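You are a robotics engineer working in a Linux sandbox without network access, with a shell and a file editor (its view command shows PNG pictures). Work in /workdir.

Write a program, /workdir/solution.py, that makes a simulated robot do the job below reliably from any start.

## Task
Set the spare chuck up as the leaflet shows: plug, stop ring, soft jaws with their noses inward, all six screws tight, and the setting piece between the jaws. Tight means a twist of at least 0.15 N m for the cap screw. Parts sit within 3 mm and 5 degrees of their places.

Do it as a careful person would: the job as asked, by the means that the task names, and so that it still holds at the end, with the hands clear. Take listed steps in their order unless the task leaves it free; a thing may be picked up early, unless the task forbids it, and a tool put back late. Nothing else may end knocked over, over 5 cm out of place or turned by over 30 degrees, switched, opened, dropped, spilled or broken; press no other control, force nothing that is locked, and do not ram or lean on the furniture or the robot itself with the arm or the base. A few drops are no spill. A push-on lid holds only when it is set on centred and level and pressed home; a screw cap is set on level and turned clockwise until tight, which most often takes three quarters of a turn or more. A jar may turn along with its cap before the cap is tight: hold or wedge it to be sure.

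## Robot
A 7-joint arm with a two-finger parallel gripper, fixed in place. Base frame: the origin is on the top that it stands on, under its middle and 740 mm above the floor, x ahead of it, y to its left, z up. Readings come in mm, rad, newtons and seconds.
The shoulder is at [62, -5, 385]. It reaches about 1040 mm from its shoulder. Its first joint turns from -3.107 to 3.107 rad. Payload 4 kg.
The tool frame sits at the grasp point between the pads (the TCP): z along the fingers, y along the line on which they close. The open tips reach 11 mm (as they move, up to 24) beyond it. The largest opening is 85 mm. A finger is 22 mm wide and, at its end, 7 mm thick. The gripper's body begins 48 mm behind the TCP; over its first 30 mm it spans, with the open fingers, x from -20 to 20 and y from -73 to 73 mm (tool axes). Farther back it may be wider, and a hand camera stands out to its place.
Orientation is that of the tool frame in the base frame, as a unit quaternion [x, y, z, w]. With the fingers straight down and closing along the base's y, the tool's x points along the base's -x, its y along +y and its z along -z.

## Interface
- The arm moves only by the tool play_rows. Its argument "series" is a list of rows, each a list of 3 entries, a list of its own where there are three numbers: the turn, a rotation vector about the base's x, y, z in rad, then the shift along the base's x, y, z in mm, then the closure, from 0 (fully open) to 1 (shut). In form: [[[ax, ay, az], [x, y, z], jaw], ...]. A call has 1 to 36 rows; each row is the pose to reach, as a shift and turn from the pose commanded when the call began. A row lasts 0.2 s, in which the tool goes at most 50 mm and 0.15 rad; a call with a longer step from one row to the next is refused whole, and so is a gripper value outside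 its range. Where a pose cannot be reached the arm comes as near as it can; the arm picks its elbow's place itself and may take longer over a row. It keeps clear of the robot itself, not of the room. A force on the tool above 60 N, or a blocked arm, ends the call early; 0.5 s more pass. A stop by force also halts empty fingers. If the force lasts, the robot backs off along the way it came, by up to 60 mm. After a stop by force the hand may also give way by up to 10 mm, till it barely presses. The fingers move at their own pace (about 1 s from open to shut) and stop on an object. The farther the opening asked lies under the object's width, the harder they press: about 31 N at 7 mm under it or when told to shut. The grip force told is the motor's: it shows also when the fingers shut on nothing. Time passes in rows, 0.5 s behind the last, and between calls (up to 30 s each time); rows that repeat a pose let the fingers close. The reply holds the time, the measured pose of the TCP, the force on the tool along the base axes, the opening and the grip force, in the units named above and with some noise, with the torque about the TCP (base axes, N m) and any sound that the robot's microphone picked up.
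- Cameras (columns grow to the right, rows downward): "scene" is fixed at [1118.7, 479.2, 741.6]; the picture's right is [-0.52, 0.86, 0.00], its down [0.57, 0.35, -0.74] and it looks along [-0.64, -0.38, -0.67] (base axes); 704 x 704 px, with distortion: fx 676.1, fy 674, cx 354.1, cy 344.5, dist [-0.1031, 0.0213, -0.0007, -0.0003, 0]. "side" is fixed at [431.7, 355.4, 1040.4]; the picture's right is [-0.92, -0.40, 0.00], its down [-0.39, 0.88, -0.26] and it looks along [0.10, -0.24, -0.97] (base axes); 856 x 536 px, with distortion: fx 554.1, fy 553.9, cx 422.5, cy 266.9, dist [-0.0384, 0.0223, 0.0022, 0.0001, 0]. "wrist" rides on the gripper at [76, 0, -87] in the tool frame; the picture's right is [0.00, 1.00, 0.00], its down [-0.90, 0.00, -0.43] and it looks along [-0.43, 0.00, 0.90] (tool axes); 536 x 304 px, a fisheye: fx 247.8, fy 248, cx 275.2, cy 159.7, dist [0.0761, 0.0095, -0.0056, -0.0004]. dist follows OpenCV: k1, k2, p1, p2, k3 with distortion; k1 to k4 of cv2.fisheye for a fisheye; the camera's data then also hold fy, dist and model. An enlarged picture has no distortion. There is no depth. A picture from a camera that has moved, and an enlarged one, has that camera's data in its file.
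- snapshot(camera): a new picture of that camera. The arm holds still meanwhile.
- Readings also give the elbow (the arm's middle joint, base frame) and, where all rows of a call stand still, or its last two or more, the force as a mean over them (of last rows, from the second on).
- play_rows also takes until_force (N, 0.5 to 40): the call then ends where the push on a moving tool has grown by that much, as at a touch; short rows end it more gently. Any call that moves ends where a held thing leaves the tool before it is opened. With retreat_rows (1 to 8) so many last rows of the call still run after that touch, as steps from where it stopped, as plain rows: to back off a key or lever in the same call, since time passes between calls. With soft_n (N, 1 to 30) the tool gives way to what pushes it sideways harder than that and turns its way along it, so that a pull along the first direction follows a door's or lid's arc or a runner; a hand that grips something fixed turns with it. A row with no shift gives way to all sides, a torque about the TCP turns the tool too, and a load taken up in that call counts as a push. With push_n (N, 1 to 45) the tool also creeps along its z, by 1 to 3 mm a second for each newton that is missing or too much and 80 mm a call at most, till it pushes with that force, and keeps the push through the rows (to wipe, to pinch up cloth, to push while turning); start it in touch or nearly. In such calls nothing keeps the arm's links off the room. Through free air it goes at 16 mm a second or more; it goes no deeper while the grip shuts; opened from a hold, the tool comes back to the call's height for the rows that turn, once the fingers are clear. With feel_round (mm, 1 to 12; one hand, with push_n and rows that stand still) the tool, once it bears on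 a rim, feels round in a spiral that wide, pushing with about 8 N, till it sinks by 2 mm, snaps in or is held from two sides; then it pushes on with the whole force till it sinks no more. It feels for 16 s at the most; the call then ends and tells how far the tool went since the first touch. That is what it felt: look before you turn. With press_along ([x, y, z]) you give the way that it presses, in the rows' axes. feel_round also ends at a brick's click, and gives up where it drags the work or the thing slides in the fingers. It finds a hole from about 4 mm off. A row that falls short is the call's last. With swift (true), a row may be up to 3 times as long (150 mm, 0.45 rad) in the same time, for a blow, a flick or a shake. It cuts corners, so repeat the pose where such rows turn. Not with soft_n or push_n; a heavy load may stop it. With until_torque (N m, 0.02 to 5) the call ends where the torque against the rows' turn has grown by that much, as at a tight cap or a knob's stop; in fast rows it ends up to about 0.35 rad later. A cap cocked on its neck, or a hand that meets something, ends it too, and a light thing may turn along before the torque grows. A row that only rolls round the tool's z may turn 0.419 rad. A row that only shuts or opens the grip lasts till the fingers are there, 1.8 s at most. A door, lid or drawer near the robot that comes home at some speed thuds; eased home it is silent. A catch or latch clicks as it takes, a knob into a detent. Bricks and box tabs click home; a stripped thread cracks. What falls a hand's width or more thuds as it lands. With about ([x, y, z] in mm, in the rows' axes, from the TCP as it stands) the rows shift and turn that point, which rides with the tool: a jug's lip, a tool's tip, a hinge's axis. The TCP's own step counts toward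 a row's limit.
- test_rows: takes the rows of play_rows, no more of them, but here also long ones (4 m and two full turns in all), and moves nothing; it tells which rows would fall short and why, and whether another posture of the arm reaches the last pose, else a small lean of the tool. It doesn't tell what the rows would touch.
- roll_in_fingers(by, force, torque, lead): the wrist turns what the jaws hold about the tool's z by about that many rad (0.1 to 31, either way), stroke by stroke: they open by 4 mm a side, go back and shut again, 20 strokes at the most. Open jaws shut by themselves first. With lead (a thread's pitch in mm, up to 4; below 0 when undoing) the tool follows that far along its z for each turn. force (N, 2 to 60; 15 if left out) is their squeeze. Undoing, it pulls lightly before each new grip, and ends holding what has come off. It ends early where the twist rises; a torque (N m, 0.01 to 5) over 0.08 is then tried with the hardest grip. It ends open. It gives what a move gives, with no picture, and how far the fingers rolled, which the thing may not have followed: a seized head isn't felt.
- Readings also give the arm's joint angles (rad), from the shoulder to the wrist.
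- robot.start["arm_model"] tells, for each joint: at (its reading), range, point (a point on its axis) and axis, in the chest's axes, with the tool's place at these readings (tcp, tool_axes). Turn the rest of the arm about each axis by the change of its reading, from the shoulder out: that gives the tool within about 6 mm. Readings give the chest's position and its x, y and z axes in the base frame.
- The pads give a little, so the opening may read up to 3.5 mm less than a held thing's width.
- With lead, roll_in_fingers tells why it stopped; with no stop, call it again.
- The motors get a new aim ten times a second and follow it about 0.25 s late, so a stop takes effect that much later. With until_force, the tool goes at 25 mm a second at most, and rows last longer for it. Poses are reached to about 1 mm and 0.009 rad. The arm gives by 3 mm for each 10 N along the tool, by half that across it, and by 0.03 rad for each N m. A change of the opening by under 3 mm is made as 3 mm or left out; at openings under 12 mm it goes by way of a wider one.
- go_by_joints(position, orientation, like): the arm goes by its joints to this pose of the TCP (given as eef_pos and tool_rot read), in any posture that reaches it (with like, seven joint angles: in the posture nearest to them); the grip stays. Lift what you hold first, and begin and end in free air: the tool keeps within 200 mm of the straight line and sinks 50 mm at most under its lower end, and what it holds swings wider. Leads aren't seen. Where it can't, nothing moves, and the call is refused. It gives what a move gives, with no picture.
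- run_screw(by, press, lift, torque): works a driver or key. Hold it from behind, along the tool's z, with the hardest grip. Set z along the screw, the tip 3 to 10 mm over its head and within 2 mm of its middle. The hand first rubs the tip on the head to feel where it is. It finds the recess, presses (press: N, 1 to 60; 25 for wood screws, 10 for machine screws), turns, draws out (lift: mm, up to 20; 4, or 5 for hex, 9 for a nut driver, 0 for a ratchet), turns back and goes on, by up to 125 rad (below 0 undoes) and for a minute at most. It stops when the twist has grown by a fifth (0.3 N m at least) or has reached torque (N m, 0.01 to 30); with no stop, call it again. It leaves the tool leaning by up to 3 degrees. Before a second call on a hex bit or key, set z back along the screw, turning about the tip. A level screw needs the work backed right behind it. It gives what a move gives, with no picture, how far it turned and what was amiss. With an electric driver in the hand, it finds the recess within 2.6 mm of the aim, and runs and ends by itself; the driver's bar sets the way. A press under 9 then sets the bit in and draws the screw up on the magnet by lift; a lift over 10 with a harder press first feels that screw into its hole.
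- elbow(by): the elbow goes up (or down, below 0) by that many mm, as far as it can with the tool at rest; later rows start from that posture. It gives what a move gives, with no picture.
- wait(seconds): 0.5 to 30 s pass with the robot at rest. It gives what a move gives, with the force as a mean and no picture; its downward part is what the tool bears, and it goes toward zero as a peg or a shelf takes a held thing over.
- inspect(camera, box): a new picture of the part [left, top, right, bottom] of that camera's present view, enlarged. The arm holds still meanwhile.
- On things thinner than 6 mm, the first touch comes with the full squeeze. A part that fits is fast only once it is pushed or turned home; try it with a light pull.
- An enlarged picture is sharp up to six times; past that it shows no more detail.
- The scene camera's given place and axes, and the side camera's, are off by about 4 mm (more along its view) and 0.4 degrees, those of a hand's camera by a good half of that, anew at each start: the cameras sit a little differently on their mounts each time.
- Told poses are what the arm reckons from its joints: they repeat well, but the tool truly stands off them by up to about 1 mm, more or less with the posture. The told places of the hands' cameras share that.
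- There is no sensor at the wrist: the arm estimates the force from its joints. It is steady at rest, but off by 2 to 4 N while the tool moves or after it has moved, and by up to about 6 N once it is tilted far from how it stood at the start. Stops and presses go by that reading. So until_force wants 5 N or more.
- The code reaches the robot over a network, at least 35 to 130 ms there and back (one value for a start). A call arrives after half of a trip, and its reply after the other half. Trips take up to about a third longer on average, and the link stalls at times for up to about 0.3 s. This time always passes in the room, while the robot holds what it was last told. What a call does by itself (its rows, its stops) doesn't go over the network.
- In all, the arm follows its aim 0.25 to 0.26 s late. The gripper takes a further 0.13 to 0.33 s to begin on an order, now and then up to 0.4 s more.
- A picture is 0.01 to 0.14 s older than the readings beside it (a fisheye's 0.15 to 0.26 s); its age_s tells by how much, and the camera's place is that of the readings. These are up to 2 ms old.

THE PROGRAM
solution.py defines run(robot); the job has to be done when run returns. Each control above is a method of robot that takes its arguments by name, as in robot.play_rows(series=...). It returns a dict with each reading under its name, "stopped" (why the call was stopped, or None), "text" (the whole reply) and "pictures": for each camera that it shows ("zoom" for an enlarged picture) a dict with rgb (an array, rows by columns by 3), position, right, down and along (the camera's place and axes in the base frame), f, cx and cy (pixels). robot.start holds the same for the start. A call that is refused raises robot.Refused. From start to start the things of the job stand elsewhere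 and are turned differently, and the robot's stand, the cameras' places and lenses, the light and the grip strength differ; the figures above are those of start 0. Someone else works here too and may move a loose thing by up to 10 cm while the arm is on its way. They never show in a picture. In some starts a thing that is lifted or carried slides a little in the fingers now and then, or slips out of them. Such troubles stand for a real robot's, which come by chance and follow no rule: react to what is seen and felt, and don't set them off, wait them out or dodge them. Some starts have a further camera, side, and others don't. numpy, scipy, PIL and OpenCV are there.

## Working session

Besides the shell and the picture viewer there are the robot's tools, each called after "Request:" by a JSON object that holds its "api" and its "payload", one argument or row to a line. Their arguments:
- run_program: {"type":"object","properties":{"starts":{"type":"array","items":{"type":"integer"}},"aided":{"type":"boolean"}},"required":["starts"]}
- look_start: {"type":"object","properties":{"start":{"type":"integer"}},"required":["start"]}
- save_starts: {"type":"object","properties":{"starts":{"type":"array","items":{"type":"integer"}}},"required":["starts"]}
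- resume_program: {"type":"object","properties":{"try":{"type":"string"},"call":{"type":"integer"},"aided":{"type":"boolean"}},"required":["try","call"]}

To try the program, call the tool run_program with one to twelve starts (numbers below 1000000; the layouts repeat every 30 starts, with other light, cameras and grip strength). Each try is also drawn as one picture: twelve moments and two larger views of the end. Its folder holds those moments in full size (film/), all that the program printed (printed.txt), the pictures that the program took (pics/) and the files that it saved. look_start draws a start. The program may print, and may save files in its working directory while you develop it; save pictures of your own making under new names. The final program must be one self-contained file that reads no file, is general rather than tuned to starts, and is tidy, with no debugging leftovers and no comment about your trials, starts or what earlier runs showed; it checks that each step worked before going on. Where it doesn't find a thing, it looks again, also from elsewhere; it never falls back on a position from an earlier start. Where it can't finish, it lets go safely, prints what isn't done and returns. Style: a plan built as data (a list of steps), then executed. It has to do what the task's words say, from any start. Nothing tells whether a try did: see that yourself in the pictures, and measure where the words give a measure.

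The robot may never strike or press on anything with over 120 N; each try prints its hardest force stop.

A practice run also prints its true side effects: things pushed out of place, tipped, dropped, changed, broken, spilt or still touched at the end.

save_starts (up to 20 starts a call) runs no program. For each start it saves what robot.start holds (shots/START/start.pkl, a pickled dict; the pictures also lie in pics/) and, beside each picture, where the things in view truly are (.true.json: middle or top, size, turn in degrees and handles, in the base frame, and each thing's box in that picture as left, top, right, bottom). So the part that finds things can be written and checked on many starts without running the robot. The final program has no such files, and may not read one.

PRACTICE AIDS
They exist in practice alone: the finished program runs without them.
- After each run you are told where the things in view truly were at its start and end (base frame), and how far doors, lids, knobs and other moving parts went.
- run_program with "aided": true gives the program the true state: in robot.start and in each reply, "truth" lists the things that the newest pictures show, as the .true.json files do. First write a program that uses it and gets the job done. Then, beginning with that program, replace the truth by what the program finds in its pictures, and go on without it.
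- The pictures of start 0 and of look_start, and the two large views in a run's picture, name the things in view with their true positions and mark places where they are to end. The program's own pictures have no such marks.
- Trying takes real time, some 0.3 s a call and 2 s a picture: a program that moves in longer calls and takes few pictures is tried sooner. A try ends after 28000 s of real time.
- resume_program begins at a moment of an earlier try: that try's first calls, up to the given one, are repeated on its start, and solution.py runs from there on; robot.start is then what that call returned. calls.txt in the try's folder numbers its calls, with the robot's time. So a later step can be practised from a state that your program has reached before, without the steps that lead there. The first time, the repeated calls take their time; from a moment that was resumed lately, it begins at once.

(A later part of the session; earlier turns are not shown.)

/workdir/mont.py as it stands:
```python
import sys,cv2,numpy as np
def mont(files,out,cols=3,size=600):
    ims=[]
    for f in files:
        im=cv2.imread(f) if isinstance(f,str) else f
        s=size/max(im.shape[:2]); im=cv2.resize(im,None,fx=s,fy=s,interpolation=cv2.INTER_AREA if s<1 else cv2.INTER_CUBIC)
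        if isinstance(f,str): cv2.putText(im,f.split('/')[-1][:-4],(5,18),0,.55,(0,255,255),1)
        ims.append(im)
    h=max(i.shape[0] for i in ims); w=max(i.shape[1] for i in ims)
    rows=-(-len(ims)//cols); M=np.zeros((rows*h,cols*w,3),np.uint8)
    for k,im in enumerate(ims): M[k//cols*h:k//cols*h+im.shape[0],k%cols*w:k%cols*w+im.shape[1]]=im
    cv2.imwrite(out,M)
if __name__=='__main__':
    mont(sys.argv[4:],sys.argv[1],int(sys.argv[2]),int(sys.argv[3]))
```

Request:
{"api": "run_program", "payload": {
  "starts": [4,5,8,13]
}}

```text
start 4: the program ran to its end; ended at 70 s after 53 calls; force stops 0; side effects: none; picture: runs/017_start4/film.png
truly, at the start (base frame, mm): bore plug middle [848.0, 88.0, 15.0], turned 81.0 degrees; stop ring middle [817.0, -142.0, 8.0], turned 3.0 degrees; setting piece middle [196.0, -76.0, 20.0], turned -13.0 degrees; soft jaw middle [768.0, 146.0, 14.0], turned -45.0 degrees; soft jaw middle [689.0, 128.0, 14.0], turned 176.0 degrees; soft jaw middle [703.0, -71.0, 14.0], turned -20.0 degrees; cap screw middle [337.0, 133.0, 23.0], turned 0.0 degrees; cap screw middle [305.0, 133.0, 23.0], turned 0.0 degrees; cap screw middle [273.0, 133.0, 23.0], turned 0.0 degrees; cap screw middle [337.0, 97.0, 23.0], turned 0.0 degrees; cap screw middle [305.0, 97.0, 23.0], turned 0.0 degrees; cap screw middle [273.0, 97.0, 23.0], turned 0.0 degrees; leaflet middle [390.0, -299.0, 133.0], turned -178.0 degrees; t-handle hex key middle [320.0, -50.0, 64.0], turned 180.0 degrees
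truly, at the end (base frame, mm): bore plug middle [848.0, 88.0, 15.0], turned 81.0 degrees; stop ring middle [817.0, -142.0, 8.0], turned 3.0 degrees; setting piece middle [196.0, -76.0, 20.0], turned -13.0 degrees; soft jaw middle [768.0, 146.0, 14.0], turned -45.0 degrees; soft jaw middle [689.0, 128.0, 14.0], turned 176.0 degrees; soft jaw middle [703.0, -71.0, 14.0], turned -20.0 degrees; cap screw middle [337.0, 133.0, 23.0], turned 0.0 degrees; cap screw middle [305.0, 133.0, 23.0], turned 0.0 degrees; cap screw middle [273.0, 133.0, 23.0], turned 0.0 degrees; cap screw middle [337.0, 97.0, 23.0], turned 0.0 degrees; cap screw middle [305.0, 97.0, 23.0], turned 0.0 degrees; cap screw middle [273.0, 97.0, 23.0], turned 0.0 degrees; t-handle hex key middle [320.0, -50.0, 64.0], turned 180.0 degrees; leaflet middle [390.0, -299.0, 133.0], turned -178.0 degrees; jaw blank carton middle [60.0, -355.0, 42.0], turned 175.0 degrees
Trying to find the parts: the key stand could not be measured.
Trying to find the parts: the key stand could not be measured.
Trying to find the parts: the key stand could not be measured.
Trying to find the parts: the key stand could not be measured.
Trying to find the parts: the key stand could not be measured.
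Not done: find the parts; put the plug in the bore; put the stop ring on the plug; set soft jaw 1, nose inward

start 5: the program ran to its end; ended at 530 s after 336 calls; force stops 0; side effects: none; picture: runs/017_start5/film.png
truly, at the start (base frame, mm): bore plug middle [515.0, 651.0, 15.0], turned 69.0 degrees; stop ring middle [607.0, 506.0, 8.0], turned 3.0 degrees; setting piece middle [176.0, 121.0, 20.0], turned 24.0 degrees; soft jaw middle [427.0, 537.0, 14.0], turned 26.0 degrees; soft jaw middle [505.0, 509.0, 14.0], turned -140.0 degrees; soft jaw middle [590.0, 380.0, 14.0], turned -134.0 degrees; cap screw middle [180.0, 297.0, 23.0], turned 45.0 degrees; cap screw middle [157.0, 274.0, 23.0], turned 45.0 degrees; cap screw middle [134.0, 252.0, 23.0], turned 45.0 degrees; cap screw middle [205.0, 271.0, 23.0], turned 45.0 degrees; cap screw middle [182.0, 249.0, 23.0], turned 45.0 degrees; cap screw middle [160.0, 226.0, 23.0], turned 45.0 degrees; t-handle hex key middle [297.0, 155.0, 64.0], turned -135.0 degrees; leaflet middle [684.0, 180.0, 133.0], turned -136.0 degrees
truly, at the end (base frame, mm): bore plug middle [410.0, 325.0, 69.0], turned 58.0 degrees; stop ring middle [410.0, 325.0, 78.0], turned 4.0 degrees; setting piece middle [411.0, 325.0, 106.0], turned 55.0 degrees; soft jaw middle [354.0, 310.0, 93.0], turned -165.0 degrees; soft jaw middle [451.0, 284.0, 93.0], turned -45.0 degrees; soft jaw middle [425.0, 381.0, 93.0], turned 75.0 degrees; cap screw middle [339.0, 306.0, 95.0], turned 47.0 degrees; cap screw middle [429.0, 397.0, 95.0], turned 45.0 degrees; cap screw middle [463.0, 273.0, 95.0], turned 50.0 degrees; cap screw middle [366.0, 313.0, 95.0], turned 31.0 degrees; cap screw middle [422.0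, 370.0, 95.0], turned 52.0 degrees; cap screw middle [443.0, 293.0, 95.0], turned 10.0 degrees; t-handle hex key middle [297.0, 155.0, 64.0], turned -135.0 degrees; leaflet middle [684.0, 180.0, 133.0], turned -136.0 degrees
Trying to put the plug in the bore: the plug does not sit in its place.
Trying to put the plug in the bore: the plug does not sit in its place.
Trying to put the plug in the bore: the plug does not sit in its place.
Trying to put the stop ring on the plug: the stop ring slipped out of the fingers.
The chuck is set up.

start 8: the program crashed; ended at 405 s after 254 calls; force stops 0; side effects: jaw screw is still touched; picture: runs/017_start8/film.png
truly, at the start (base frame, mm): bore plug middle [856.0, 107.0, 15.0], turned 5.0 degrees; stop ring middle [826.0, -80.0, 8.0], turned 25.0 degrees; setting piece middle [164.0, 54.0, 20.0], turned 1.0 degrees; soft jaw middle [611.0, 130.0, 14.0], turned -20.0 degrees; soft jaw middle [742.0, 71.0, 14.0], turned -166.0 degrees; soft jaw middle [695.0, -87.0, 14.0], turned -40.0 degrees; cap screw middle [426.0, 173.0, 5.0], turned 19.0 degrees; cap screw middle [305.0, 133.0, 23.0], turned 0.0 degrees; cap screw middle [273.0, 133.0, 23.0], turned 0.0 degrees; cap screw middle [337.0, 97.0, 23.0], turned 0.0 degrees; cap screw middle [305.0, 97.0, 23.0], turned 0.0 degrees; cap screw middle [273.0, 97.0, 23.0], turned 0.0 degrees
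truly, at the end (base frame, mm): bore plug middle [520.0, -10.0, 69.0], turned -10.0 degrees; stop ring middle [520.0, -10.0, 78.0], turned -3.0 degrees; setting piece middle [164.0, 54.0, 20.0], turned 1.0 degrees; soft jaw middle [520.0, -68.0, 93.0], turned -90.0 degrees; soft jaw middle [571.0, 19.0, 93.0], turned 30.0 degrees; soft jaw middle [470.0, 19.0, 93.0], turned 150.0 degrees; cap screw middle [583.0, -174.0, 182.0], turned -147.0 degrees; cap screw middle [456.0, 27.0, 95.0], turned -1.0 degrees; cap screw middle [584.0, 27.0, 95.0], turned 1.0 degrees; cap screw middle [520.0, -56.0, 95.0], turned -1.0 degrees; cap screw middle [480.0, 13.0, 95.0], turned -7.0 degrees; cap screw middle [560.0, 13.0, 95.0], turned -15.0 degrees; leaflet middle [539.0, -321.0, 133.0], turned -178.0 degrees; t-handle hex key middle [320.0, -50.0, 64.0], turned 180.0 degrees
Trying to put in screw 6: there is no free way for the hand.
Trying to put in screw 6: the arm was stopped: the arm was blocked (upper arm on something outside); the comma
Trying to put in screw 6: there is no free way for the hand.
Trying to put in screw 6: there is no free way for the hand.
Trying to put in screw 6: there is no free way for the hand.
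Traceback (most recent call last):
  File "solution.py", line 1850, in run
    try: _run(robot)
         ~~~~^^^^^^^
  File "solution.py", line 1712, in run
    job.give_up()
    ~~~~~~~~~~~^^
  File "solution.py", line 1675, in give_up
    self.withdraw()
    ~~~~~~~~~~~~~^^
  File "solution.py", line 1664, in withdraw
    self.expect_free(self.arm.move(self.raised(self.arm.aim, 200)))
                     ~~~~~~~~~~~~~^^^^^^^^^^^^^^^^^^^^^^^^^^^^^^^^
  File "solution.py", line 651, in move
    distance, angle = gap(start, goal)
                      ~~~^^^^^^^^^^^^^
  File "solution.py", line 74, in gap
    return np.linalg.norm(end[:3, 3] - start[:3, 3]), np.linalg.norm(rotvec(end[:3, :3] @ start[:3, :3].T))
                          ~~~^^^^^^^
TypeError: 'NoneType' object is not subscriptable

start 13: the program ran to its end; ended at 503 s after 335 calls; force stops 0; side effects: none; picture: runs/017_start13/film.png
truly, at the start (base frame, mm): bore plug middle [780.0, 173.0, 15.0], turned -9.0 degrees; stop ring middle [840.0, -46.0, 8.0], turned 3.0 degrees; setting piece middle [231.0, -28.0, 20.0], turned 10.0 degrees; soft jaw middle [587.0, 161.0, 14.0], turned 64.0 degrees; soft jaw middle [683.0, 80.0, 14.0], turned -25.0 degrees; soft jaw middle [723.0, -24.0, 14.0], turned 137.0 degrees; cap screw middle [337.0, 133.0, 23.0], turned 0.0 degrees; cap screw middle [305.0, 133.0, 23.0], turned 0.0 degrees; cap screw middle [273.0, 133.0, 23.0], turned 0.0 degrees; cap screw middle [337.0, 97.0, 23.0], turned 0.0 degrees; cap screw middle [305.0, 97.0, 23.0], turned 0.0 degrees; cap screw middle [273.0, 97.0, 23.0], turned 0.0 degrees; t-handle hex key middle [320.0, -50.0, 64.0], turned 180.0 degrees
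truly, at the end (base frame, mm): bore plug middle [520.0, -10.0, 69.0], turned -18.0 degrees; stop ring middle [520.0, -10.0, 78.0], turned -18.0 degrees; setting piece middle [520.0, -10.0, 106.0], turned -43.0 degrees; soft jaw middle [470.0, 19.0, 93.0], turned 150.0 degrees; soft jaw middle [520.0, -68.0, 93.0], turned -90.0 degrees; soft jaw middle [571.0, 19.0, 93.0], turned 30.0 degrees; cap screw middle [520.0, -84.0, 95.0], turned -11.0 degrees; cap screw middle [456.0, 27.0, 95.0], turned -4.0 degrees; cap screw middle [584.0, 27.0, 95.0], turned -14.0 degrees; cap screw middle [520.0, -56.0, 95.0], turned 3.0 degrees; cap screw middle [480.0, 13.0, 95.0], turned -2.0 degrees; cap screw middle [560.0, 13.0, 95.0], turned -19.0 degrees; t-handle hex key middle [320.0, -50.0, 64.0], turned 180.0 degrees; leaflet middle [529.0, -264.0, 133.0], turned 170.0 degrees
Trying to put the plug in the bore: the plug does not sit in its place.
Trying to put the plug in the bore: the plug does not sit in its place.
Trying to put in screw 1: the screw does not go into its place.
The chuck is set up.
```

```bash
cd /workdir && grep -h "measure_holder" runs/017*/log.txt | cut -c1-120 | sort -u -k3,4 | head -12; grep -h "confirm" runs/017*/log.txt | awk '{print $3,$4,$NF}' | sort | tr '\n' ';'; echo; sed -n '/== put in screw 6/,$p' runs/017_start8/log.txt | cut -c1-190 | head -50; python3 mont.py tmp/m.png 4 480 $(ls runs/017_start4/o*KEY_STAND.jpg | head -1) $(ls runs/017_start5/o*confirm_PLUG.jpg | head -2) $(ls runs/017_start13/o*confirm_PLUG.jpg | head -1)
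```

```text
  o024 measure_holder BLOCK q0.50 at [305.42 114.94   0.  ] rv[-0. -0. -0.] d[-0.02 -2.87 -0.  ] dr[ 0.  -0.   0.5] 
  o008 measure_holder BLOCK q0.51 at [304.84 114.82  -0.  ] rv[-0. -0.  0.] d[-4.91  1.4  -0.  ] dr[-0.  -0.   0.1] 
  o016 measure_holder BLOCK q0.53 at [305.42 115.32  -0.  ] rv[-0.  -0.  -0.3] d[-0.03 -2.49 -0.  ] dr[ 0.  -0.   0.3] 
  o008 measure_holder BLOCK q0.54 at [305.48 115.22  -0.  ] rv[-0.  -0.  -0.2] d[ 0.03 -2.59 -0.  ] dr[-0.   0.   0.3] 
  o020 measure_holder BLOCK q0.56 at [305.5  115.28  -0.  ] rv[-0.  -0.  -0.2] d[ 0.06 -2.53 -0.  ] dr[-0.  -0.   0.3] 
  o009 measure_holder KEY_STAND q0.32 at [320.35 -49.62   0.  ] rv[   0.     0.  -179.9] d[-0.78  0.69 -0.  ] dr[-0.   0
  o009 measure_holder KEY_STAND q0.38 at [319.67 -49.47   0.  ] rv[-0.   0.   0.2] d[ 6.21  5.39 -0.  ] dr[-0.  -0.   0.
  o009 measure_holder KEY_STAND q0.42 at [319.3 -50.4  -0. ] rv[ 0.   0.  -0.2] d[-5.86  1.52 -0.  ] dr[ 0.  -0.  -0.6] 
  o009 measure_holder KEY_STAND q0.47 at [297.52 154.82   0.  ] rv[ 0.  -0.  45.2] d[ 1.55  2.59 -0.  ] dr[-0.  -0.   0.
JAW q0.79 0.2;JAW q0.82 0.6;JAW q0.83 0.4;JAW q0.83 0.5;JAW q0.85 0.2;JAW q0.85 1.0;JAW q0.86 0.6;JAW q0.87 0.8;JAW q0.91 0.5;PIECE q0.83 0.5;PIECE q0.88 0.5;PLUG q0.58 2.6;PLUG q0.61 3.7;PLUG q0.62 3.8;PLUG q0.63 3.3;PLUG q0.64 3.6;PLUG q0.65 4.1;PLUG q0.66 3.4;PLUG q0.67 3.7;PLUG q0.68 3.4;PLUG q0.68 3.8;PLUG q0.69 3.3;PLUG q0.76 1.7;PLUG q0.79 1.1;PLUG q0.80 0.9;RING q0.78 0.9;RING q0.86 0.6;RING q0.90 0.4;SCREW q0.72 0.7;SCREW q0.78 0.8;SCREW q0.78 1.1;SCREW q0.78 1.2;SCREW q0.79 0.6;SCREW q0.80 0.8;SCREW q0.82 1.4;SCREW q0.82 1.4;SCREW q0.83 0.7;SCREW q0.83 1.2;SCREW q0.83 1.4;SCREW q0.84 0.6;SCREW q0.85 0.8;SCREW q0.85 1.0;SCREW q0.87 0.9;SCREW q0.87 1.0;SCREW q0.87 1.0;
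== put in screw 6  (call 212, t 340, wall 258)
  plan SCREW_IN_BLOCK w13 [335.5 132.9  54.9] yaw-180 tilt0 -> SCREW_IN_BLOCK [520. -84.  78.] drop7 cpu0.2
    #213 t342.7 go_b [335.5 132.8 124.3] yaw-180 tilt0 e[ 0.  -0.1  0.1] F[0.1, -0.4, -0.8] Mz0.08 w20.3 q3,7[ 0.  -0.4]  
    #214 t343.7 play2 [335.5 132.7 100.1] yaw-180 tilt0 e[ 0.  -0.2  0.2] F[-0.8, 0.2, -0.5] Mz0.03 w20.3 q3,7[ 0.  -0.4]  
    #215 t344.9 play1 [335.6 132.7 100.2] yaw-180 tilt0 e[ 0.1 -0.2  0.3] F[-0.9, 0.1, -0.6] Mz0.03 w23.1 q3,7[ 0.  -0.4]  
  o046 examine SCREW q0.27 at [343.67 131.64   5.98] rv[-0.   0.   2.7] d[ 8.22 -1.27 -0.  ] dr[-0.   0.   2.5] 
    #217 t346.9 go_b [347.8 135.  188.9] yaw-180 tilt-10 e[-0.1 -0.1  0.1] F[-0.5, -1.1, 0.0] Mz0.15 w23.1 q3,7[ 0.  -0.8]  
    #218 t348.5 play1 [347.9 135.1 188.9] yaw-180 tilt-10 e[-0.   0.   0.1] F[-0.2, -0.9, 0.2] Mz0.15 w85.3 q3,7[ 0.  -0.8]  
  o047 search SCREW q0.09 at [271.52  91.83   6.01] rv[-0.  -0.   2.3] d[-0.04 -4.89 -0.  ] dr[-0.  -0.   2.1] 
  o048 search SCREW q0.11 at [277.65 133.12   6.01] rv[ 0.   0.  -2.6] d[ 6.19  0.4  -0.  ] dr[ 0.   0.  -2.8] 
  o049 search SCREW q0.09 at [303.19  91.54   6.  ] rv[-0.  -0.  -1.3] d[-0.37 -5.27  0.  ] dr[-0.  -0.  -1.4] 
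  o050 search SCREW q0.22 at [308.87 131.82   6.  ] rv[-0.   0.   2.8] d[ 5.41 -0.99 -0.  ] dr[-0.   0.   2.7] 
  o051 search SCREW q0.24 at [341.03  98.02   5.99] rv[ 0.   0.  -6.6] d[5.47 1.11 0.  ] dr[ 0.   0.  -6.7] 
  o052 search SCREW q0.19 at [340.5  132.06   5.98] rv[-0.  -0.  -0.7] d[ 5.04 -0.84  0.  ] dr[-0.  -0.  -0.9] 
  peaks TOPPLED9 cpu0.6 ['[417. 182.   7.] 0.63', '[436. 164.   7.] 0.40', '[425. 174.   7.] 0.33', '[454.  27. 118.] 0.27']
  peaks TOPPLED10 cpu0.2 ['[417. 178.  19.] 0.37', '[433. 162.  19.] 0.24', '[464.  47.  89.] 0.21', '[433.  81.  29.] 0.20']
  o054 level_fit SCREW q0.63 at [437.68 161.24   3.87] rv[-94.1  40.  104.5] d[ 0.28 -0.36 -0.  ] dr[ 0.   0.  -4.6] TOPPLED9<-TOPPLED9 0.63 cpu0.2
  plan TOPPLED9 w13 [417.7 182.   26.3] yaw-226 tilt0 -> SCREW_IN_BLOCK [520. -84.  78.] drop14 cpu1.6
    #227 t354.2 go_b [418.2 181.9  71.1] yaw-226 tilt-0 e[ 0.5 -0.1 -0.2] F[0.1, 0.6, 0.6] Mz0.00 w85.3 q3,7[ 0.  -1.2]  
    #228 t356.0 play1 [418.2 182.1  71.2] yaw-226 tilt0 e[ 0.5  0.1 -0.1] F[-0.5, 0.3, -0.8] Mz-0.03 w21.6 q3,7[ 0.  -1.2]  
  o055 examine SCREW q0.77 at [437.41 161.24   3.87] rv[-94.6  39.4 105.1] d[-0.44 -0.17  0.  ] dr[0.  0.  0.9] 
  o056 examine6 SCREW q0.71 at [436.74 162.46   3.08] rv[-99.   41.6 103.5] d[-1.32  0.95 -1.9 ] dr[-3.5 -1.9  1.7] 
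  plan TOPPLED9 w13 [417.1 181.7  26.3] yaw-225 tilt0 -> SCREW_IN_BLOCK [520. -84.  78.] drop14 cpu1.5
    #230 t360.4 play10 [417.3 181.1  26.2] yaw-226 tilt0 e[ 0.2 -0.6 -0.1] F[0.6, 1.1, 0.1] Mz0.06 w21.6 q3,7[ 0.  -1.2]  
    #231 t361.8 play1 [417.4 181.2  26.1] yaw-226 tilt0 e[ 0.3 -0.5 -0.2] F[0.3, 1.2, -0.3] Mz0.09 w12.7 q3,7[ 0.  -1.2]  
    #232 t363.0 play3 [417.4 181.4  66.8] yaw-226 tilt0 e[ 0.3 -0.3  0.5] F[0.4, -0.5, -0.7] Mz-0.03 w12.7 q3,7[ 0.  -1.2]  
Trying to put in screw 6: there is no free way for the hand.
== put in screw 6  (call 232, t 363, wall 280)
    #233 t364.5 play1 [417.3 181.2  77.6] yaw-226 tilt0 e[ 0.2 -0.5 -0.4] F[0.2, 0.7, -0.5] Mz0.11 w12.7 q3,7[ 0.  -1.2]  
    #234 t368.1 go_b [489.2 106.3  77.7] yaw-180 tilt-0 e[-0.1 -0.4 -0.3] F[0.1, -0.3, -0.2] Mz0.13 w12.7 q3,7[-0.  -0.2]  
    #235 t369.9 go_b [588.  126.8  77.7] yaw-180 tilt-0 e[ 0.1 -0.5 -0.3] F[0.7, 0.2, -0.5] Mz0.11 w12.7 q3,7[ 0.  -0.2]  
    #236 t371.7 go_b [687.6  69.2  77.4] yaw-180 tilt-0 e[ 0.1 -0.6 -0.6] F[0.8, 0.0, 0.6] Mz0.05 w12.7 q3,7[-0.  -0.1]  
    #237 t372.8 play3 [687.2  69.6  45. ] yaw-180 tilt-0 e[-0.3 -0.2 -0.1] F[0.0, -0.4, -1.0] Mz0.04 w12.7 q3,7[-0.  -0.1]  
  o057 check_hold SCREW q0.75 at [714.99  69.95  22.3 ] rv[ 121.3    0.3 -132.7] d[-0.5  -0.31  0.72] dr[ 0.   0.9 -0.4] 
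    #239 t374.6 play4 [688.2  69.2  36.6] yaw-180 tilt1 e[ 0.3 -0.5  0.1] F[0.2, 0.5, -0.1] Mz0.16 w12.7 q3,7[-0.  -0.1]  
    #240 t375.5 play2 [688.7  69.1  32.3] yaw-180 tilt1 e[ 0.8 -0.6 -0.2] F[-0.6, 0.2, -0.7] Mz0.06 w12.7 q3,7[-0.  -0.1]  
    #241 t376.7 play1 [688.5  69.1  32.2] yaw-180 tilt1 e[ 0.6 -0.6 -0.3] F[-0.6, 0.0, -0.2] Mz0.04 w20.0 q3,7[-0.  -0.1]  
    #242 t377.8 play3 [687.8  69.6  78.1] yaw-180 tilt1 e[-0.1 -0.1  0.6] F[1.2, 1.0, -0.2] Mz-0.01 w20.0 q3,7[-0.  -0.1]  
  plan TOPPLED9 w13 [686.9  69.8  26.3] yaw-180 tilt0 -> SCREW_IN_BLOCK [520. -84.  78.] drop14 cpu1.2
    #243 t379.9 go_b [687.8  69.5  71.8] yaw-180 tilt-0 e[ 0.9 -0.3  0.5] F[-0.3, 0.2, 0.2] Mz-0.01 w20.0 q3,7[-0.  -0.1]  
    #244 t381.4 play1 [687.6  69.7  71.4] yaw-180 tilt-0 e[ 0.7 -0.1  0.1] F[-0.5, 0.2, -1.1] Mz-0.02 w23.1 q3,7[-0.  -0.1]  
  o058 examine SCREW q0.76 at [718.32  69.16   3.87] rv[ 119.8    1.3 -133.1] d[ 2.55 -0.99  0.  ] dr[-0.   0.   1.2] 
  o059 examine6 SCREW q0.67 at [711.55  69.95  -9.87] rv[  96.7   -1.8 -143.1] d[-3.09 -0.72 -9.31] dr[-5.7 15.9  4.6] 
  plan TOPPLED9 w13 [689.5  68.5  26.3] yaw-179 tilt0 -> SCREW_IN_BLOCK [520. -84.  78.] drop14 cpu1.1
    #246 t385.4 play10 [690.2  68.1  26.2] yaw-179 tilt-0 e[ 0.7 -0.4 -0.1] F[0.3, -0.3, -0.3] Mz0.15 w23.1 q3,7[-0.  -0.1]  
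    #247 t386.8 play1 [690.2  68.1  26.3] yaw-179 tilt-0 e[ 0.7 -0.4 -0. ] F[0.4, -0.3, -0.5] Mz0.16 w12.7 q3,7[-0.  -0.1]  
    #248 t388.0 play3 [689.5  68.1  66.6] yaw-179 tilt-0 e[ 0.  -0.4  0.3] F[0.1, 0.4, -1.1] Mz-0.03 w12.7 q3,7[-0.  -0.1]  
    #249 t389.8 play5 [689.1  68.1 206.3] yaw-179 tilt-0 e[-0.4 -0.4  0.1] F[0.7, -0.7, -1.3] Mz-0.04 w12.7 q3,7[-0.  -0.1]  
    #250 t394.4 go_b [732.1 -97.7  87.7] yaw-256 tilt-3 e[-0.2 -0.  -0.2] F[-0.7, -1.1, -1.4] Mz0.07 w12.7 q3,7[-0.3 -1.3]  
    #251 t400.9 go_b [660.9 -82.8 271.4] yaw15 tilt84 e[-0.3 -0.4  0.5] F[-1.9, -2.6, -3.8] Mz0.25 w12.7 q3,7[-0.6 -2.7]  
```

View /workdir/tmp/m.png

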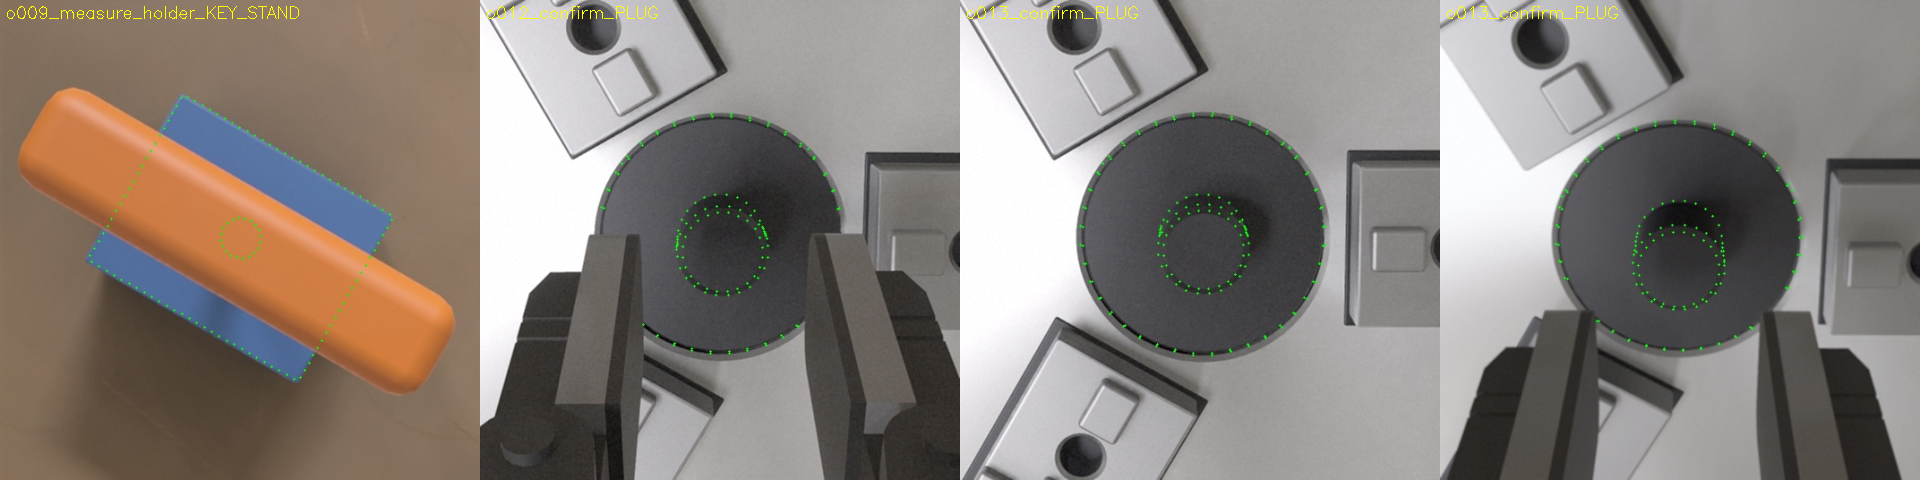

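```bash
cd /workdir && ls && wc -l src/*.py && cat src/a_geometry.py src/b_things.py
```

```text
__pycache__
base0.py
build.sh
dev.py
exp1.py
exp2.py
exp3.py
exp4.py
exp5.py
extra1.py
hooks.py
lib.py
m1.py
m2.py
m3.py
m4.py
m5.py
mont.py
pics
runs
shots
solution.py
src
src_016
start0
sub.py
t1.py
t2.py
t3.py
tmp
  236 src/a_geometry.py
  122 src/b_things.py
  154 src/c_vision.py
  229 src/d_arm.py
  198 src/e_finding.py
  179 src/f_planning.py
  330 src/g_handling.py
  267 src/h_job.py
   17 src/x_dev.py
 1732 total
"""Sets up the spare chuck: plug, stop ring, soft jaws, six tight screws and the setting piece.

Lengths are in mm and angles in rad. A pose is a 4 x 4 matrix, in the base frame unless it says otherwise.
"""
import contextlib
import functools
import itertools
from collections import namedtuple

import cv2
import numpy as np
from scipy.optimize import least_squares
from scipy.spatial import ConvexHull
from scipy.spatial.transform import Rotation

X, Y, Z = np.eye(3)
DEG = np.pi / 180


class Trouble(Exception):
    """A step did not work."""


class Slip(Trouble):
    """The fingers lost what they held."""


# ---------------------------------------------------------------- geometry

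def rot(vector):
    return Rotation.from_rotvec(vector).as_matrix()


def rotvec(matrix):
    return Rotation.from_matrix(matrix).as_rotvec()


def pose(place=(0, 0, 0), axes=np.eye(3)):
    result = np.eye(4)
    result[:3, :3], result[:3, 3] = axes, place
    return result


def level(x, y, z, yaw=0.0):
    return pose((x, y, z), rot(yaw * Z))


def inverse(frame):
    return pose(-frame[:3, :3].T @ frame[:3, 3], frame[:3, :3].T)


def carry(frame, points):
    return np.asarray(points, float) @ frame[:3, :3].T + frame[:3, 3]


def shifted(frame, shift):
    return pose(frame[:3, 3] + shift, frame[:3, :3])


def turned(frame, vector, pivot):
    """The frame turned by a rotation vector about a point."""
    turn = rot(vector)
    return pose(pivot + turn @ (frame[:3, 3] - pivot), turn @ frame[:3, :3])


def between(start, end, share):
    """The pose that lies this share of the way from one pose to another."""
    turn = rotvec(end[:3, :3] @ start[:3, :3].T)
    return pose(start[:3, 3] + share * (end[:3, 3] - start[:3, 3]), rot(share * turn) @ start[:3, :3])


def gap(start, end):
    """The distance and the angle between two poses."""
    return np.linalg.norm(end[:3, 3] - start[:3, 3]), np.linalg.norm(rotvec(end[:3, :3] @ start[:3, :3].T))


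def unit(vector):
    return vector / np.maximum(np.linalg.norm(vector, axis=-1, keepdims=True), 1e-12)


def wrap(angle):
    return (angle + np.pi) % (2 * np.pi) - np.pi


def heading(vector):
    return np.arctan2(vector[1], vector[0])


def towards(angle):
    return np.array([np.cos(angle), np.sin(angle), 0.0])


def swing(start, end):
    """The shortest rotation vector that takes one direction to another."""
    axis = np.cross(start, end)
    return unit(axis) * np.arctan2(np.linalg.norm(axis), np.dot(start, end))


def angle_between(a, b):
    return np.arctan2(np.linalg.norm(np.cross(a, b)), np.dot(a, b))


def apart(a, b):
    """The level distance between two poses."""
    return np.linalg.norm(a[:2, 3] - b[:2, 3])


def box(low, high):
    return np.array(list(itertools.product(*zip(low, high))), float)


def prism(outline, *heights):
    return np.array([(x, y, z) for x, y in outline for z in heights], float)


def lathe(*profile, sides=40):
    """The corners of a turned body with this profile of (radius, height)."""
    return np.array([r * towards(2 * np.pi * k / sides) + z * Z for r, z in profile for k in range(sides)])


def circle(centre, radius, count=24):
    """Points and tangents round a level circle."""
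    spokes = np.array([towards(2 * np.pi * k / count) for k in range(count)])
    return np.asarray(centre, float) + radius * spokes, np.cross(Z, spokes)


def line(start, end, spacing=2.0):
    """Points and tangents along a straight edge."""
    start, end = np.asarray(start, float), np.asarray(end, float)
    count = max(1, int(np.linalg.norm(end - start) / spacing))
    shares = (np.arange(count)[:, None] + 0.5) / count
    return start + shares * (end - start), np.tile(unit(end - start), (count, 1))


class Solid:
    """A convex body, the hull of its corners."""

    def __init__(self, corners, planes=None):
        self.corners = np.asarray(corners, float)
        self.planes = np.unique(ConvexHull(self.corners).equations.round(4), axis=0) if planes is None else planes
        self.low, self.high = self.corners.min(axis=0), self.corners.max(axis=0)

    def at(self, frame):
        return Solid(carry(frame, self.corners), self.planes @ inverse(frame))

    def clearance(self, points):
        """A lower bound for each point's distance from the body, below zero inside it."""
        return (points @ self.planes[:, :3].T + self.planes[:, 3]).max(axis=-1)

    def height(self, points):
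        """How high the body reaches over each point; 0 where it does not stand."""
        roof = self.planes[self.planes[:, 2] > 0.01]
        top = (-(points[:, :2] @ roof[:, :2].T + roof[:, 3]) / roof[:, 2]).min(axis=1)
        return np.where(self.clearance(np.c_[points[:, :2], top]) < 0.05, top, 0)

    def hides(self, points, eye):
        """Which of the points lie behind the body, as seen from the eye."""
        heights = points @ self.planes[:, :3].T + self.planes[:, 3] + 0.15
        slopes = (eye - points) @ self.planes[:, :3].T
        crossing = -heights / np.where(np.abs(slopes) < 1e-9, 1e-9, slopes)
        enters = np.where(slopes < 0, crossing, 0).max(axis=1)
        leaves = np.where(slopes >= 0, crossing, 1).min(axis=1)
        return np.maximum(enters, 0) < leaves

    def edges(self, spacing):
        """Points along the edges, their tangents and the normals of the two faces that meet there."""
        hull, found = ConvexHull(self.corners), []
        for face, neighbours in enumerate(hull.neighbors):
            for corner, other in enumerate(neighbours):
                normals = hull.equations[[face, other], :3]
                if face < other and normals[0] @ normals[1] < 0.9999:
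                    points, tangents = line(*hull.points[np.delete(hull.simplices[face], corner)], spacing)
                    found.append(np.hstack([points, tangents, np.tile(normals.ravel(), (len(points), 1))]))
        return np.vstack(found)


def unhidden(points, eye, screens):
    """Which of the points can be seen from the eye past all the screens."""
    free = np.ones(len(points), bool)
    low, high = points.min(axis=0, initial=np.inf).clip(max=eye), points.max(axis=0, initial=-np.inf).clip(min=eye)
    for screen in screens:
        if (screen.low < high).all() and (screen.high > low).all():
            free[free] = ~screen.hides(points[free], eye)
    return free


def clearance(points, bodies, enough=20.0):
    """The least distance of the points from the bodies, up to what is enough."""
    low, high = points.min(axis=0) - enough, points.max(axis=0) + enough
    for body in bodies:
        if (body.low < high).all() and (body.high > low).all():
            near = points[((points > body.low - enough) & (points < body.high + enough)).all(axis=1)]
            enough = body.clearance(near).min(initial=enough)
    return enough


def terrain(points, bodies):
    """The height of the highest body over each point."""
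    flat = points.reshape(-1, 3)
    heights = np.zeros(len(flat))
    for body in bodies:
        over = ((flat[:, :2] > body.low[:2]) & (flat[:, :2] < body.high[:2])).all(axis=1)
        heights[over] = np.maximum(heights[over], body.height(flat[over]))
    return heights.reshape(points.shape[:-1])


class Shape:
    """What a thing looks like: convex bodies, and marks such as the rims of holes on faces that look up or down."""

    def __init__(self, bodies, marks=(), under=(), spacing=2.0, creases=True, outlined=None):
        self.solids = [Solid(body) for body in bodies]
        rows = [solid.edges(spacing) for solid in self.solids[:outlined]]
        plain = sum(len(row) for row in rows)
        for normal, group in ((Z, marks), (-Z, under)):
            rows += [np.hstack([p, t, np.tile(normal, (len(p), 2))]) for p, t in group]
        self.points, self.tangents, self.first, self.second = np.hsplit(np.vstack(rows), 4)
        self.drawn = creases & ((self.first * self.second).sum(axis=1) < 0.8)
        self.drawn[plain:] = True
        self.corners = np.vstack([solid.corners for solid in self.solids])
        self.middle = (self.corners.min(axis=0) + self.corners.max(axis=0)) / 2
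        self.radius = np.linalg.norm(self.corners - self.middle, axis=1).max()
        self.round = np.ptp((self.corners @ circle((0, 0, 0), 1)[0].T).max(axis=0)) < 0.5

    def bodies(self, place):
        return [solid.at(place) for solid in self.solids]

    def visible(self, place, eye, screens=()):
        """The edge points and tangents that show from the eye; screens are bodies that may be in the way."""
        own_eye = carry(inverse(place), eye)
        sight = own_eye - self.points
        first, second = (self.first * sight).sum(axis=1) > 0, (self.second * sight).sum(axis=1) > 0
        shown = (first != second) | (self.drawn & first)
        points, tangents = self.points[shown], self.tangents[shown]
        free = unhidden(carry(place, points), eye, [*self.bodies(place), *screens])
        return points[free], tangents[free]


# ---------------------------------------------------------------- the things of the job

FACE, MASTER_TOP, JAW_TOP = 70.0, 79.0, 107.0      # heights on the chuck
JAW_RADIUS = 58.0                                  # from the chuck's axis to the middle of a seated jaw
JAW_HOLES = (-12.0, 16.0)                          # along a jaw, whose nose points to -x
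THIRDS = [2 * np.pi * k / 3 for k in range(3)]
BLOCK_HOLES = [(x, y) for x in (-32, 0, 32) for y in (-18, 18)]
HOLE_FLOOR = 6.0                                   # of the holes in the screw block and in the key's stand


def thrice(marks):
    return [(points @ rot(third * Z).T, tangents @ rot(third * Z).T) for third in THIRDS for points, tangents in marks]


def arc(radius, height, start, end):
    points, tangents = circle((0, 0, height), radius, 90)
    kept = slice(round(start / 4), round(end / 4))
    return points[kept], tangents[kept]


def rounded_box(low, high, radius):
    bulges = [unit(np.array(way, float)) for way in itertools.product((0, 1), repeat=3) if any(way)]
    return np.vstack([box(np.add(low, radius * (1 - bulge)), np.subtract(high, radius * (1 - bulge))) for bulge in bulges])


CHUCK_BODIES = [lathe((85, 10), (85, FACE - 2), (83, FACE))] + [
    box((JAW_RADIUS - 30, -15, FACE), (JAW_RADIUS + 30, 15, MASTER_TOP)) @ rot(third * Z).T for third in THIRDS]
CHUCK_MARKS = ([circle((JAW_RADIUS + x, 0, MASTER_TOP), 4.0, 20) for x in JAW_HOLES]
               + [line((JAW_RADIUS + a, y, MASTER_TOP), (JAW_RADIUS + b, y, MASTER_TOP), 3)
                  for y in (-15, 15) for a, b in ((-28, -3), (8, 29))]
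               + [line((JAW_RADIUS + 30, 5 * y, MASTER_TOP), (JAW_RADIUS + 30, 15 * y, MASTER_TOP), 3) for y in (-1, 1)]
               + [circle((-66.1, 0, FACE + 0.5), 3.85, 16), arc(83, FACE, 20, 100)])
CHUCK = Shape(CHUCK_BODIES, thrice(CHUCK_MARKS + [arc(24, FACE, 0, 120)]), outlined=0)
PLATE = Shape([box((-100, -100, 0), (100, 100, 10)), CHUCK_BODIES[0]], spacing=5)
BLOCK = Shape([box((-57, -32, 0), (57, 32, 22))], spacing=3)
KEY_STAND = Shape([box((-28, -22, 0), (28, 22, 40))], [circle((0, 0, 40), 4.6, 20)])
PLUG = Shape([lathe((22.5, 0), (23, 0.5), (23, 15.5), (22.5, 16)), lathe((8, 16), (8, 29), (7, 30), sides=24)])
RING = Shape([lathe((24, 0), (25, 1), (25, 15), (24, 16))], [circle((0, 0, 16), 9.3)], [circle((0, 0, 0), 9.3)])
JAW = Shape([prism([(x, side * y) for x, y in ((29.85, 14.85), (-21.9, 14.85), (-29.85, 6.9)) for side in (1, -1)], 0.15, 27.85)],
            [circle((x, 0, 28), 7.8) for x in JAW_HOLES], [circle((x, 0, 0), 4.5, 16) for x in JAW_HOLES])
SCREW = Shape([lathe((6.5, 25), (6.5, 32.7), sides=32), lathe((3, 0), (4, 1), (4, 25), sides=24)],
              [circle((0, 0, 33), 3.3, 18)], spacing=1.0)
PIECE = Shape([lathe((26.25, 0), (27.75, 1.5), (27.75, 38.5), (26.25, 40))])
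KEY = Shape([rounded_box((-38, -9, 98), (38, 9, 116), 4), lathe((3.46, 0), (3.46, 98), sides=6)], creases=False)

# Behind the leaflet stands a wall; it is given in the bench's frame, whose y points from the chuck to the front edge.
WALL = Solid(box((-900, -700, 0), (900, -330, 1200)))
FRONT_MARGIN = 170.0                               # nothing is carried nearer to the front edge than this y

# The leaflet is a leaning board; its origin lies in the middle of its lower edge.
LEAFLET = Solid([(x, y, z) for x in (-215, 215) for y, z in ((-4, 0), (130, 268), (195, 0))])
LEAFLET_SPOTS = [(colour, np.array([(x, z / 2, z) for x, z in spots])) for colour, spots in (
    ("brass", [(-50, 66), (-60, 64), (-40, 64), (152, 57), (-15, 112), (51, 81)]),
    ("red", [(50, 184), (36, 184), (64, 184), (85, 231)]),
    ("steel", [(x, z) for x in range(-200, 201, 40) for z in (5, 120)]))] + [
    ("bench", np.array([(x, -10, 0) for x in range(-200, 201, 20)]))]

# The pads close on `point` of a thing across `width`, with their lowest corner `depth` below that point.
# `ways` are the headings of the closing line on the thing as it rests, or None where any will do.
# `lean` is how far the fingers may lean from the vertical, in degrees.
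Grip = namedtuple("Grip", "point width depth ways lean", defaults=[54])
ACROSS, ALONG = (np.pi / 2, -np.pi / 2), (0, np.pi)


class Stance:
    """One way in which a thing rests.

    `turns` counts the turns about the vertical that leave its look as it was; `tipped` is its turn from upright, in degrees.
    """

    def __init__(self, name, shape, colour, turns, grips=(), tipped=(0, 0, 0), floor=0.0):
        self.name, self.shape, self.colour, self.turns, self.grips = name, shape, colour, turns, grips
        self.quarters = round(np.linalg.norm(tipped) / 90)
        axes = rot(np.multiply(tipped, DEG))
        corners = shape.corners @ axes.T
        low, high = corners.min(axis=0), corners.max(axis=0)
        self.rest = pose((*-(low + high)[:2] / 2, floor - low[2]), axes)
        self.half = (high - low)[:2] / 2
        self.anchor = np.array(grips[0].point if grips else shape.middle, float)
        self.top = self.seen_from_above()
        spokes = circle((0, 0, 0), 1)[0]
        reach = (carry(self.rest, shape.corners) @ spokes.T).max(axis=0)[:, None]
        self.rim = spokes * (1.2 * reach + 3) + self.top[:, 2].mean() * Z
        self.ground = spokes * (reach + 25)

    def seen_from_above(self):
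        """Points spread over the upper surface."""
        points = np.array([(x, y, 0) for x in np.linspace(-0.8, 0.8, 7) for y in np.linspace(-0.75, 0.75, 5)]) * (*self.half, 0)
        heights = terrain(points, self.shape.bodies(self.rest))
        return (points + heights[:, None] * Z)[heights > 0]


CHUCK_BODY = Stance("chuck", Shape(CHUCK_BODIES[:1], spacing=5), "steel", np.inf, floor=10)
WHOLE_CHUCK = Stance("chuck", CHUCK, "steel", 3, floor=10)
BASE_PLATE = Stance("base plate", PLATE, "black", 4)
SCREW_BLOCK = Stance("screw block", BLOCK, "blue", 2)
STAND = Stance("key stand", KEY_STAND, "blue", 2)
KEY_IN_STAND = Stance("key", KEY, "orange", 2, [Grip((0, 0, 107), 18, 23, ACROSS, lean=0)], floor=HOLE_FLOOR)
SCREW_IN_BLOCK = Stance("screw", SCREW, "black", np.inf, [Grip((0, 0, 29.5), 13, 5, None)], floor=HOLE_FLOOR)
AS_LAID_OUT = [
    Stance("setting piece", PIECE, "brass", np.inf, [Grip((0, 0, 32), 55, 9, None)]),
    Stance("stop ring", RING, "red", np.inf, [Grip((0, 0, 11), 50, 6, None)]),
    Stance("soft jaw", JAW, "steel", 1, [Grip((1, 0, 18), 30, 12, ACROSS), Grip((0, 0, 20), 60, 9, ALONG)]),
    Stance("plug", PLUG, "black", np.inf, [Grip((0, 0, 24), 16, 6.5, None), Grip((0, 0, 11), 46, 6, None)]),
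]
TOPPLED = [
    Stance("setting piece", PIECE, "brass", 2, [Grip((0, 0, 22), 55, 14, ACROSS), Grip((0, 0, 20), 40, 10, ALONG)], (0, 90, 0)),
    Stance("stop ring", RING, "red", 2, [Grip((0, 0, 10), 50, 12, ACROSS), Grip((-16, 0, 8), 16, 7, ALONG)], (0, 90, 0)),
    *[Stance("soft jaw", JAW, "steel", 1, [Grip((0, 0, 18), 60, 10, ALONG), Grip((1, 0, 14), 28, 10, ACROSS)], (side, 0, 0)) for side in (90, -90)],
    Stance("soft jaw", JAW, "steel", 1, [Grip((0, 0, 18), 30, 12, ACROSS)], (0, 90, 0)),
    Stance("soft jaw", JAW, "steel", 1, [Grip((0, 0, 12), 60, 10, ALONG), Grip((1, 0, 12), 30, 10, ACROSS)], (180, 0, 0)),
    Stance("plug", PLUG, "black", 1, [Grip((0, 0, 10), 46, 12, ACROSS)], (0, 90, 0)),
    *[Stance("plug", PLUG, "black", 1, [Grip((0, 0, 8), 46, 10, ACROSS)], (0, angle, 0)) for angle in (137, 180)],
    Stance("screw", SCREW, "black", 1, [Grip((0, 0, 29), 13, 5, ACROSS), Grip((0, 0, 16.5), 33, 3, ALONG, lean=30)], (0, 84, 0)),
    Stance("screw", SCREW, "black", np.inf, [Grip((0, 0, 14), 8, 6, None)], (0, 180, 0)),
    Stance("key", KEY, "orange", 1, [Grip((0, 0, 107), 76, 7, ALONG), Grip((0, 0, 75), 6.5, 5, ALONG, lean=18)], (87, 0, 0)),
]


def stances_of(name, stances=(*AS_LAID_OUT, *TOPPLED)):
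    return [stance for stance in stances if stance.name == name]
```

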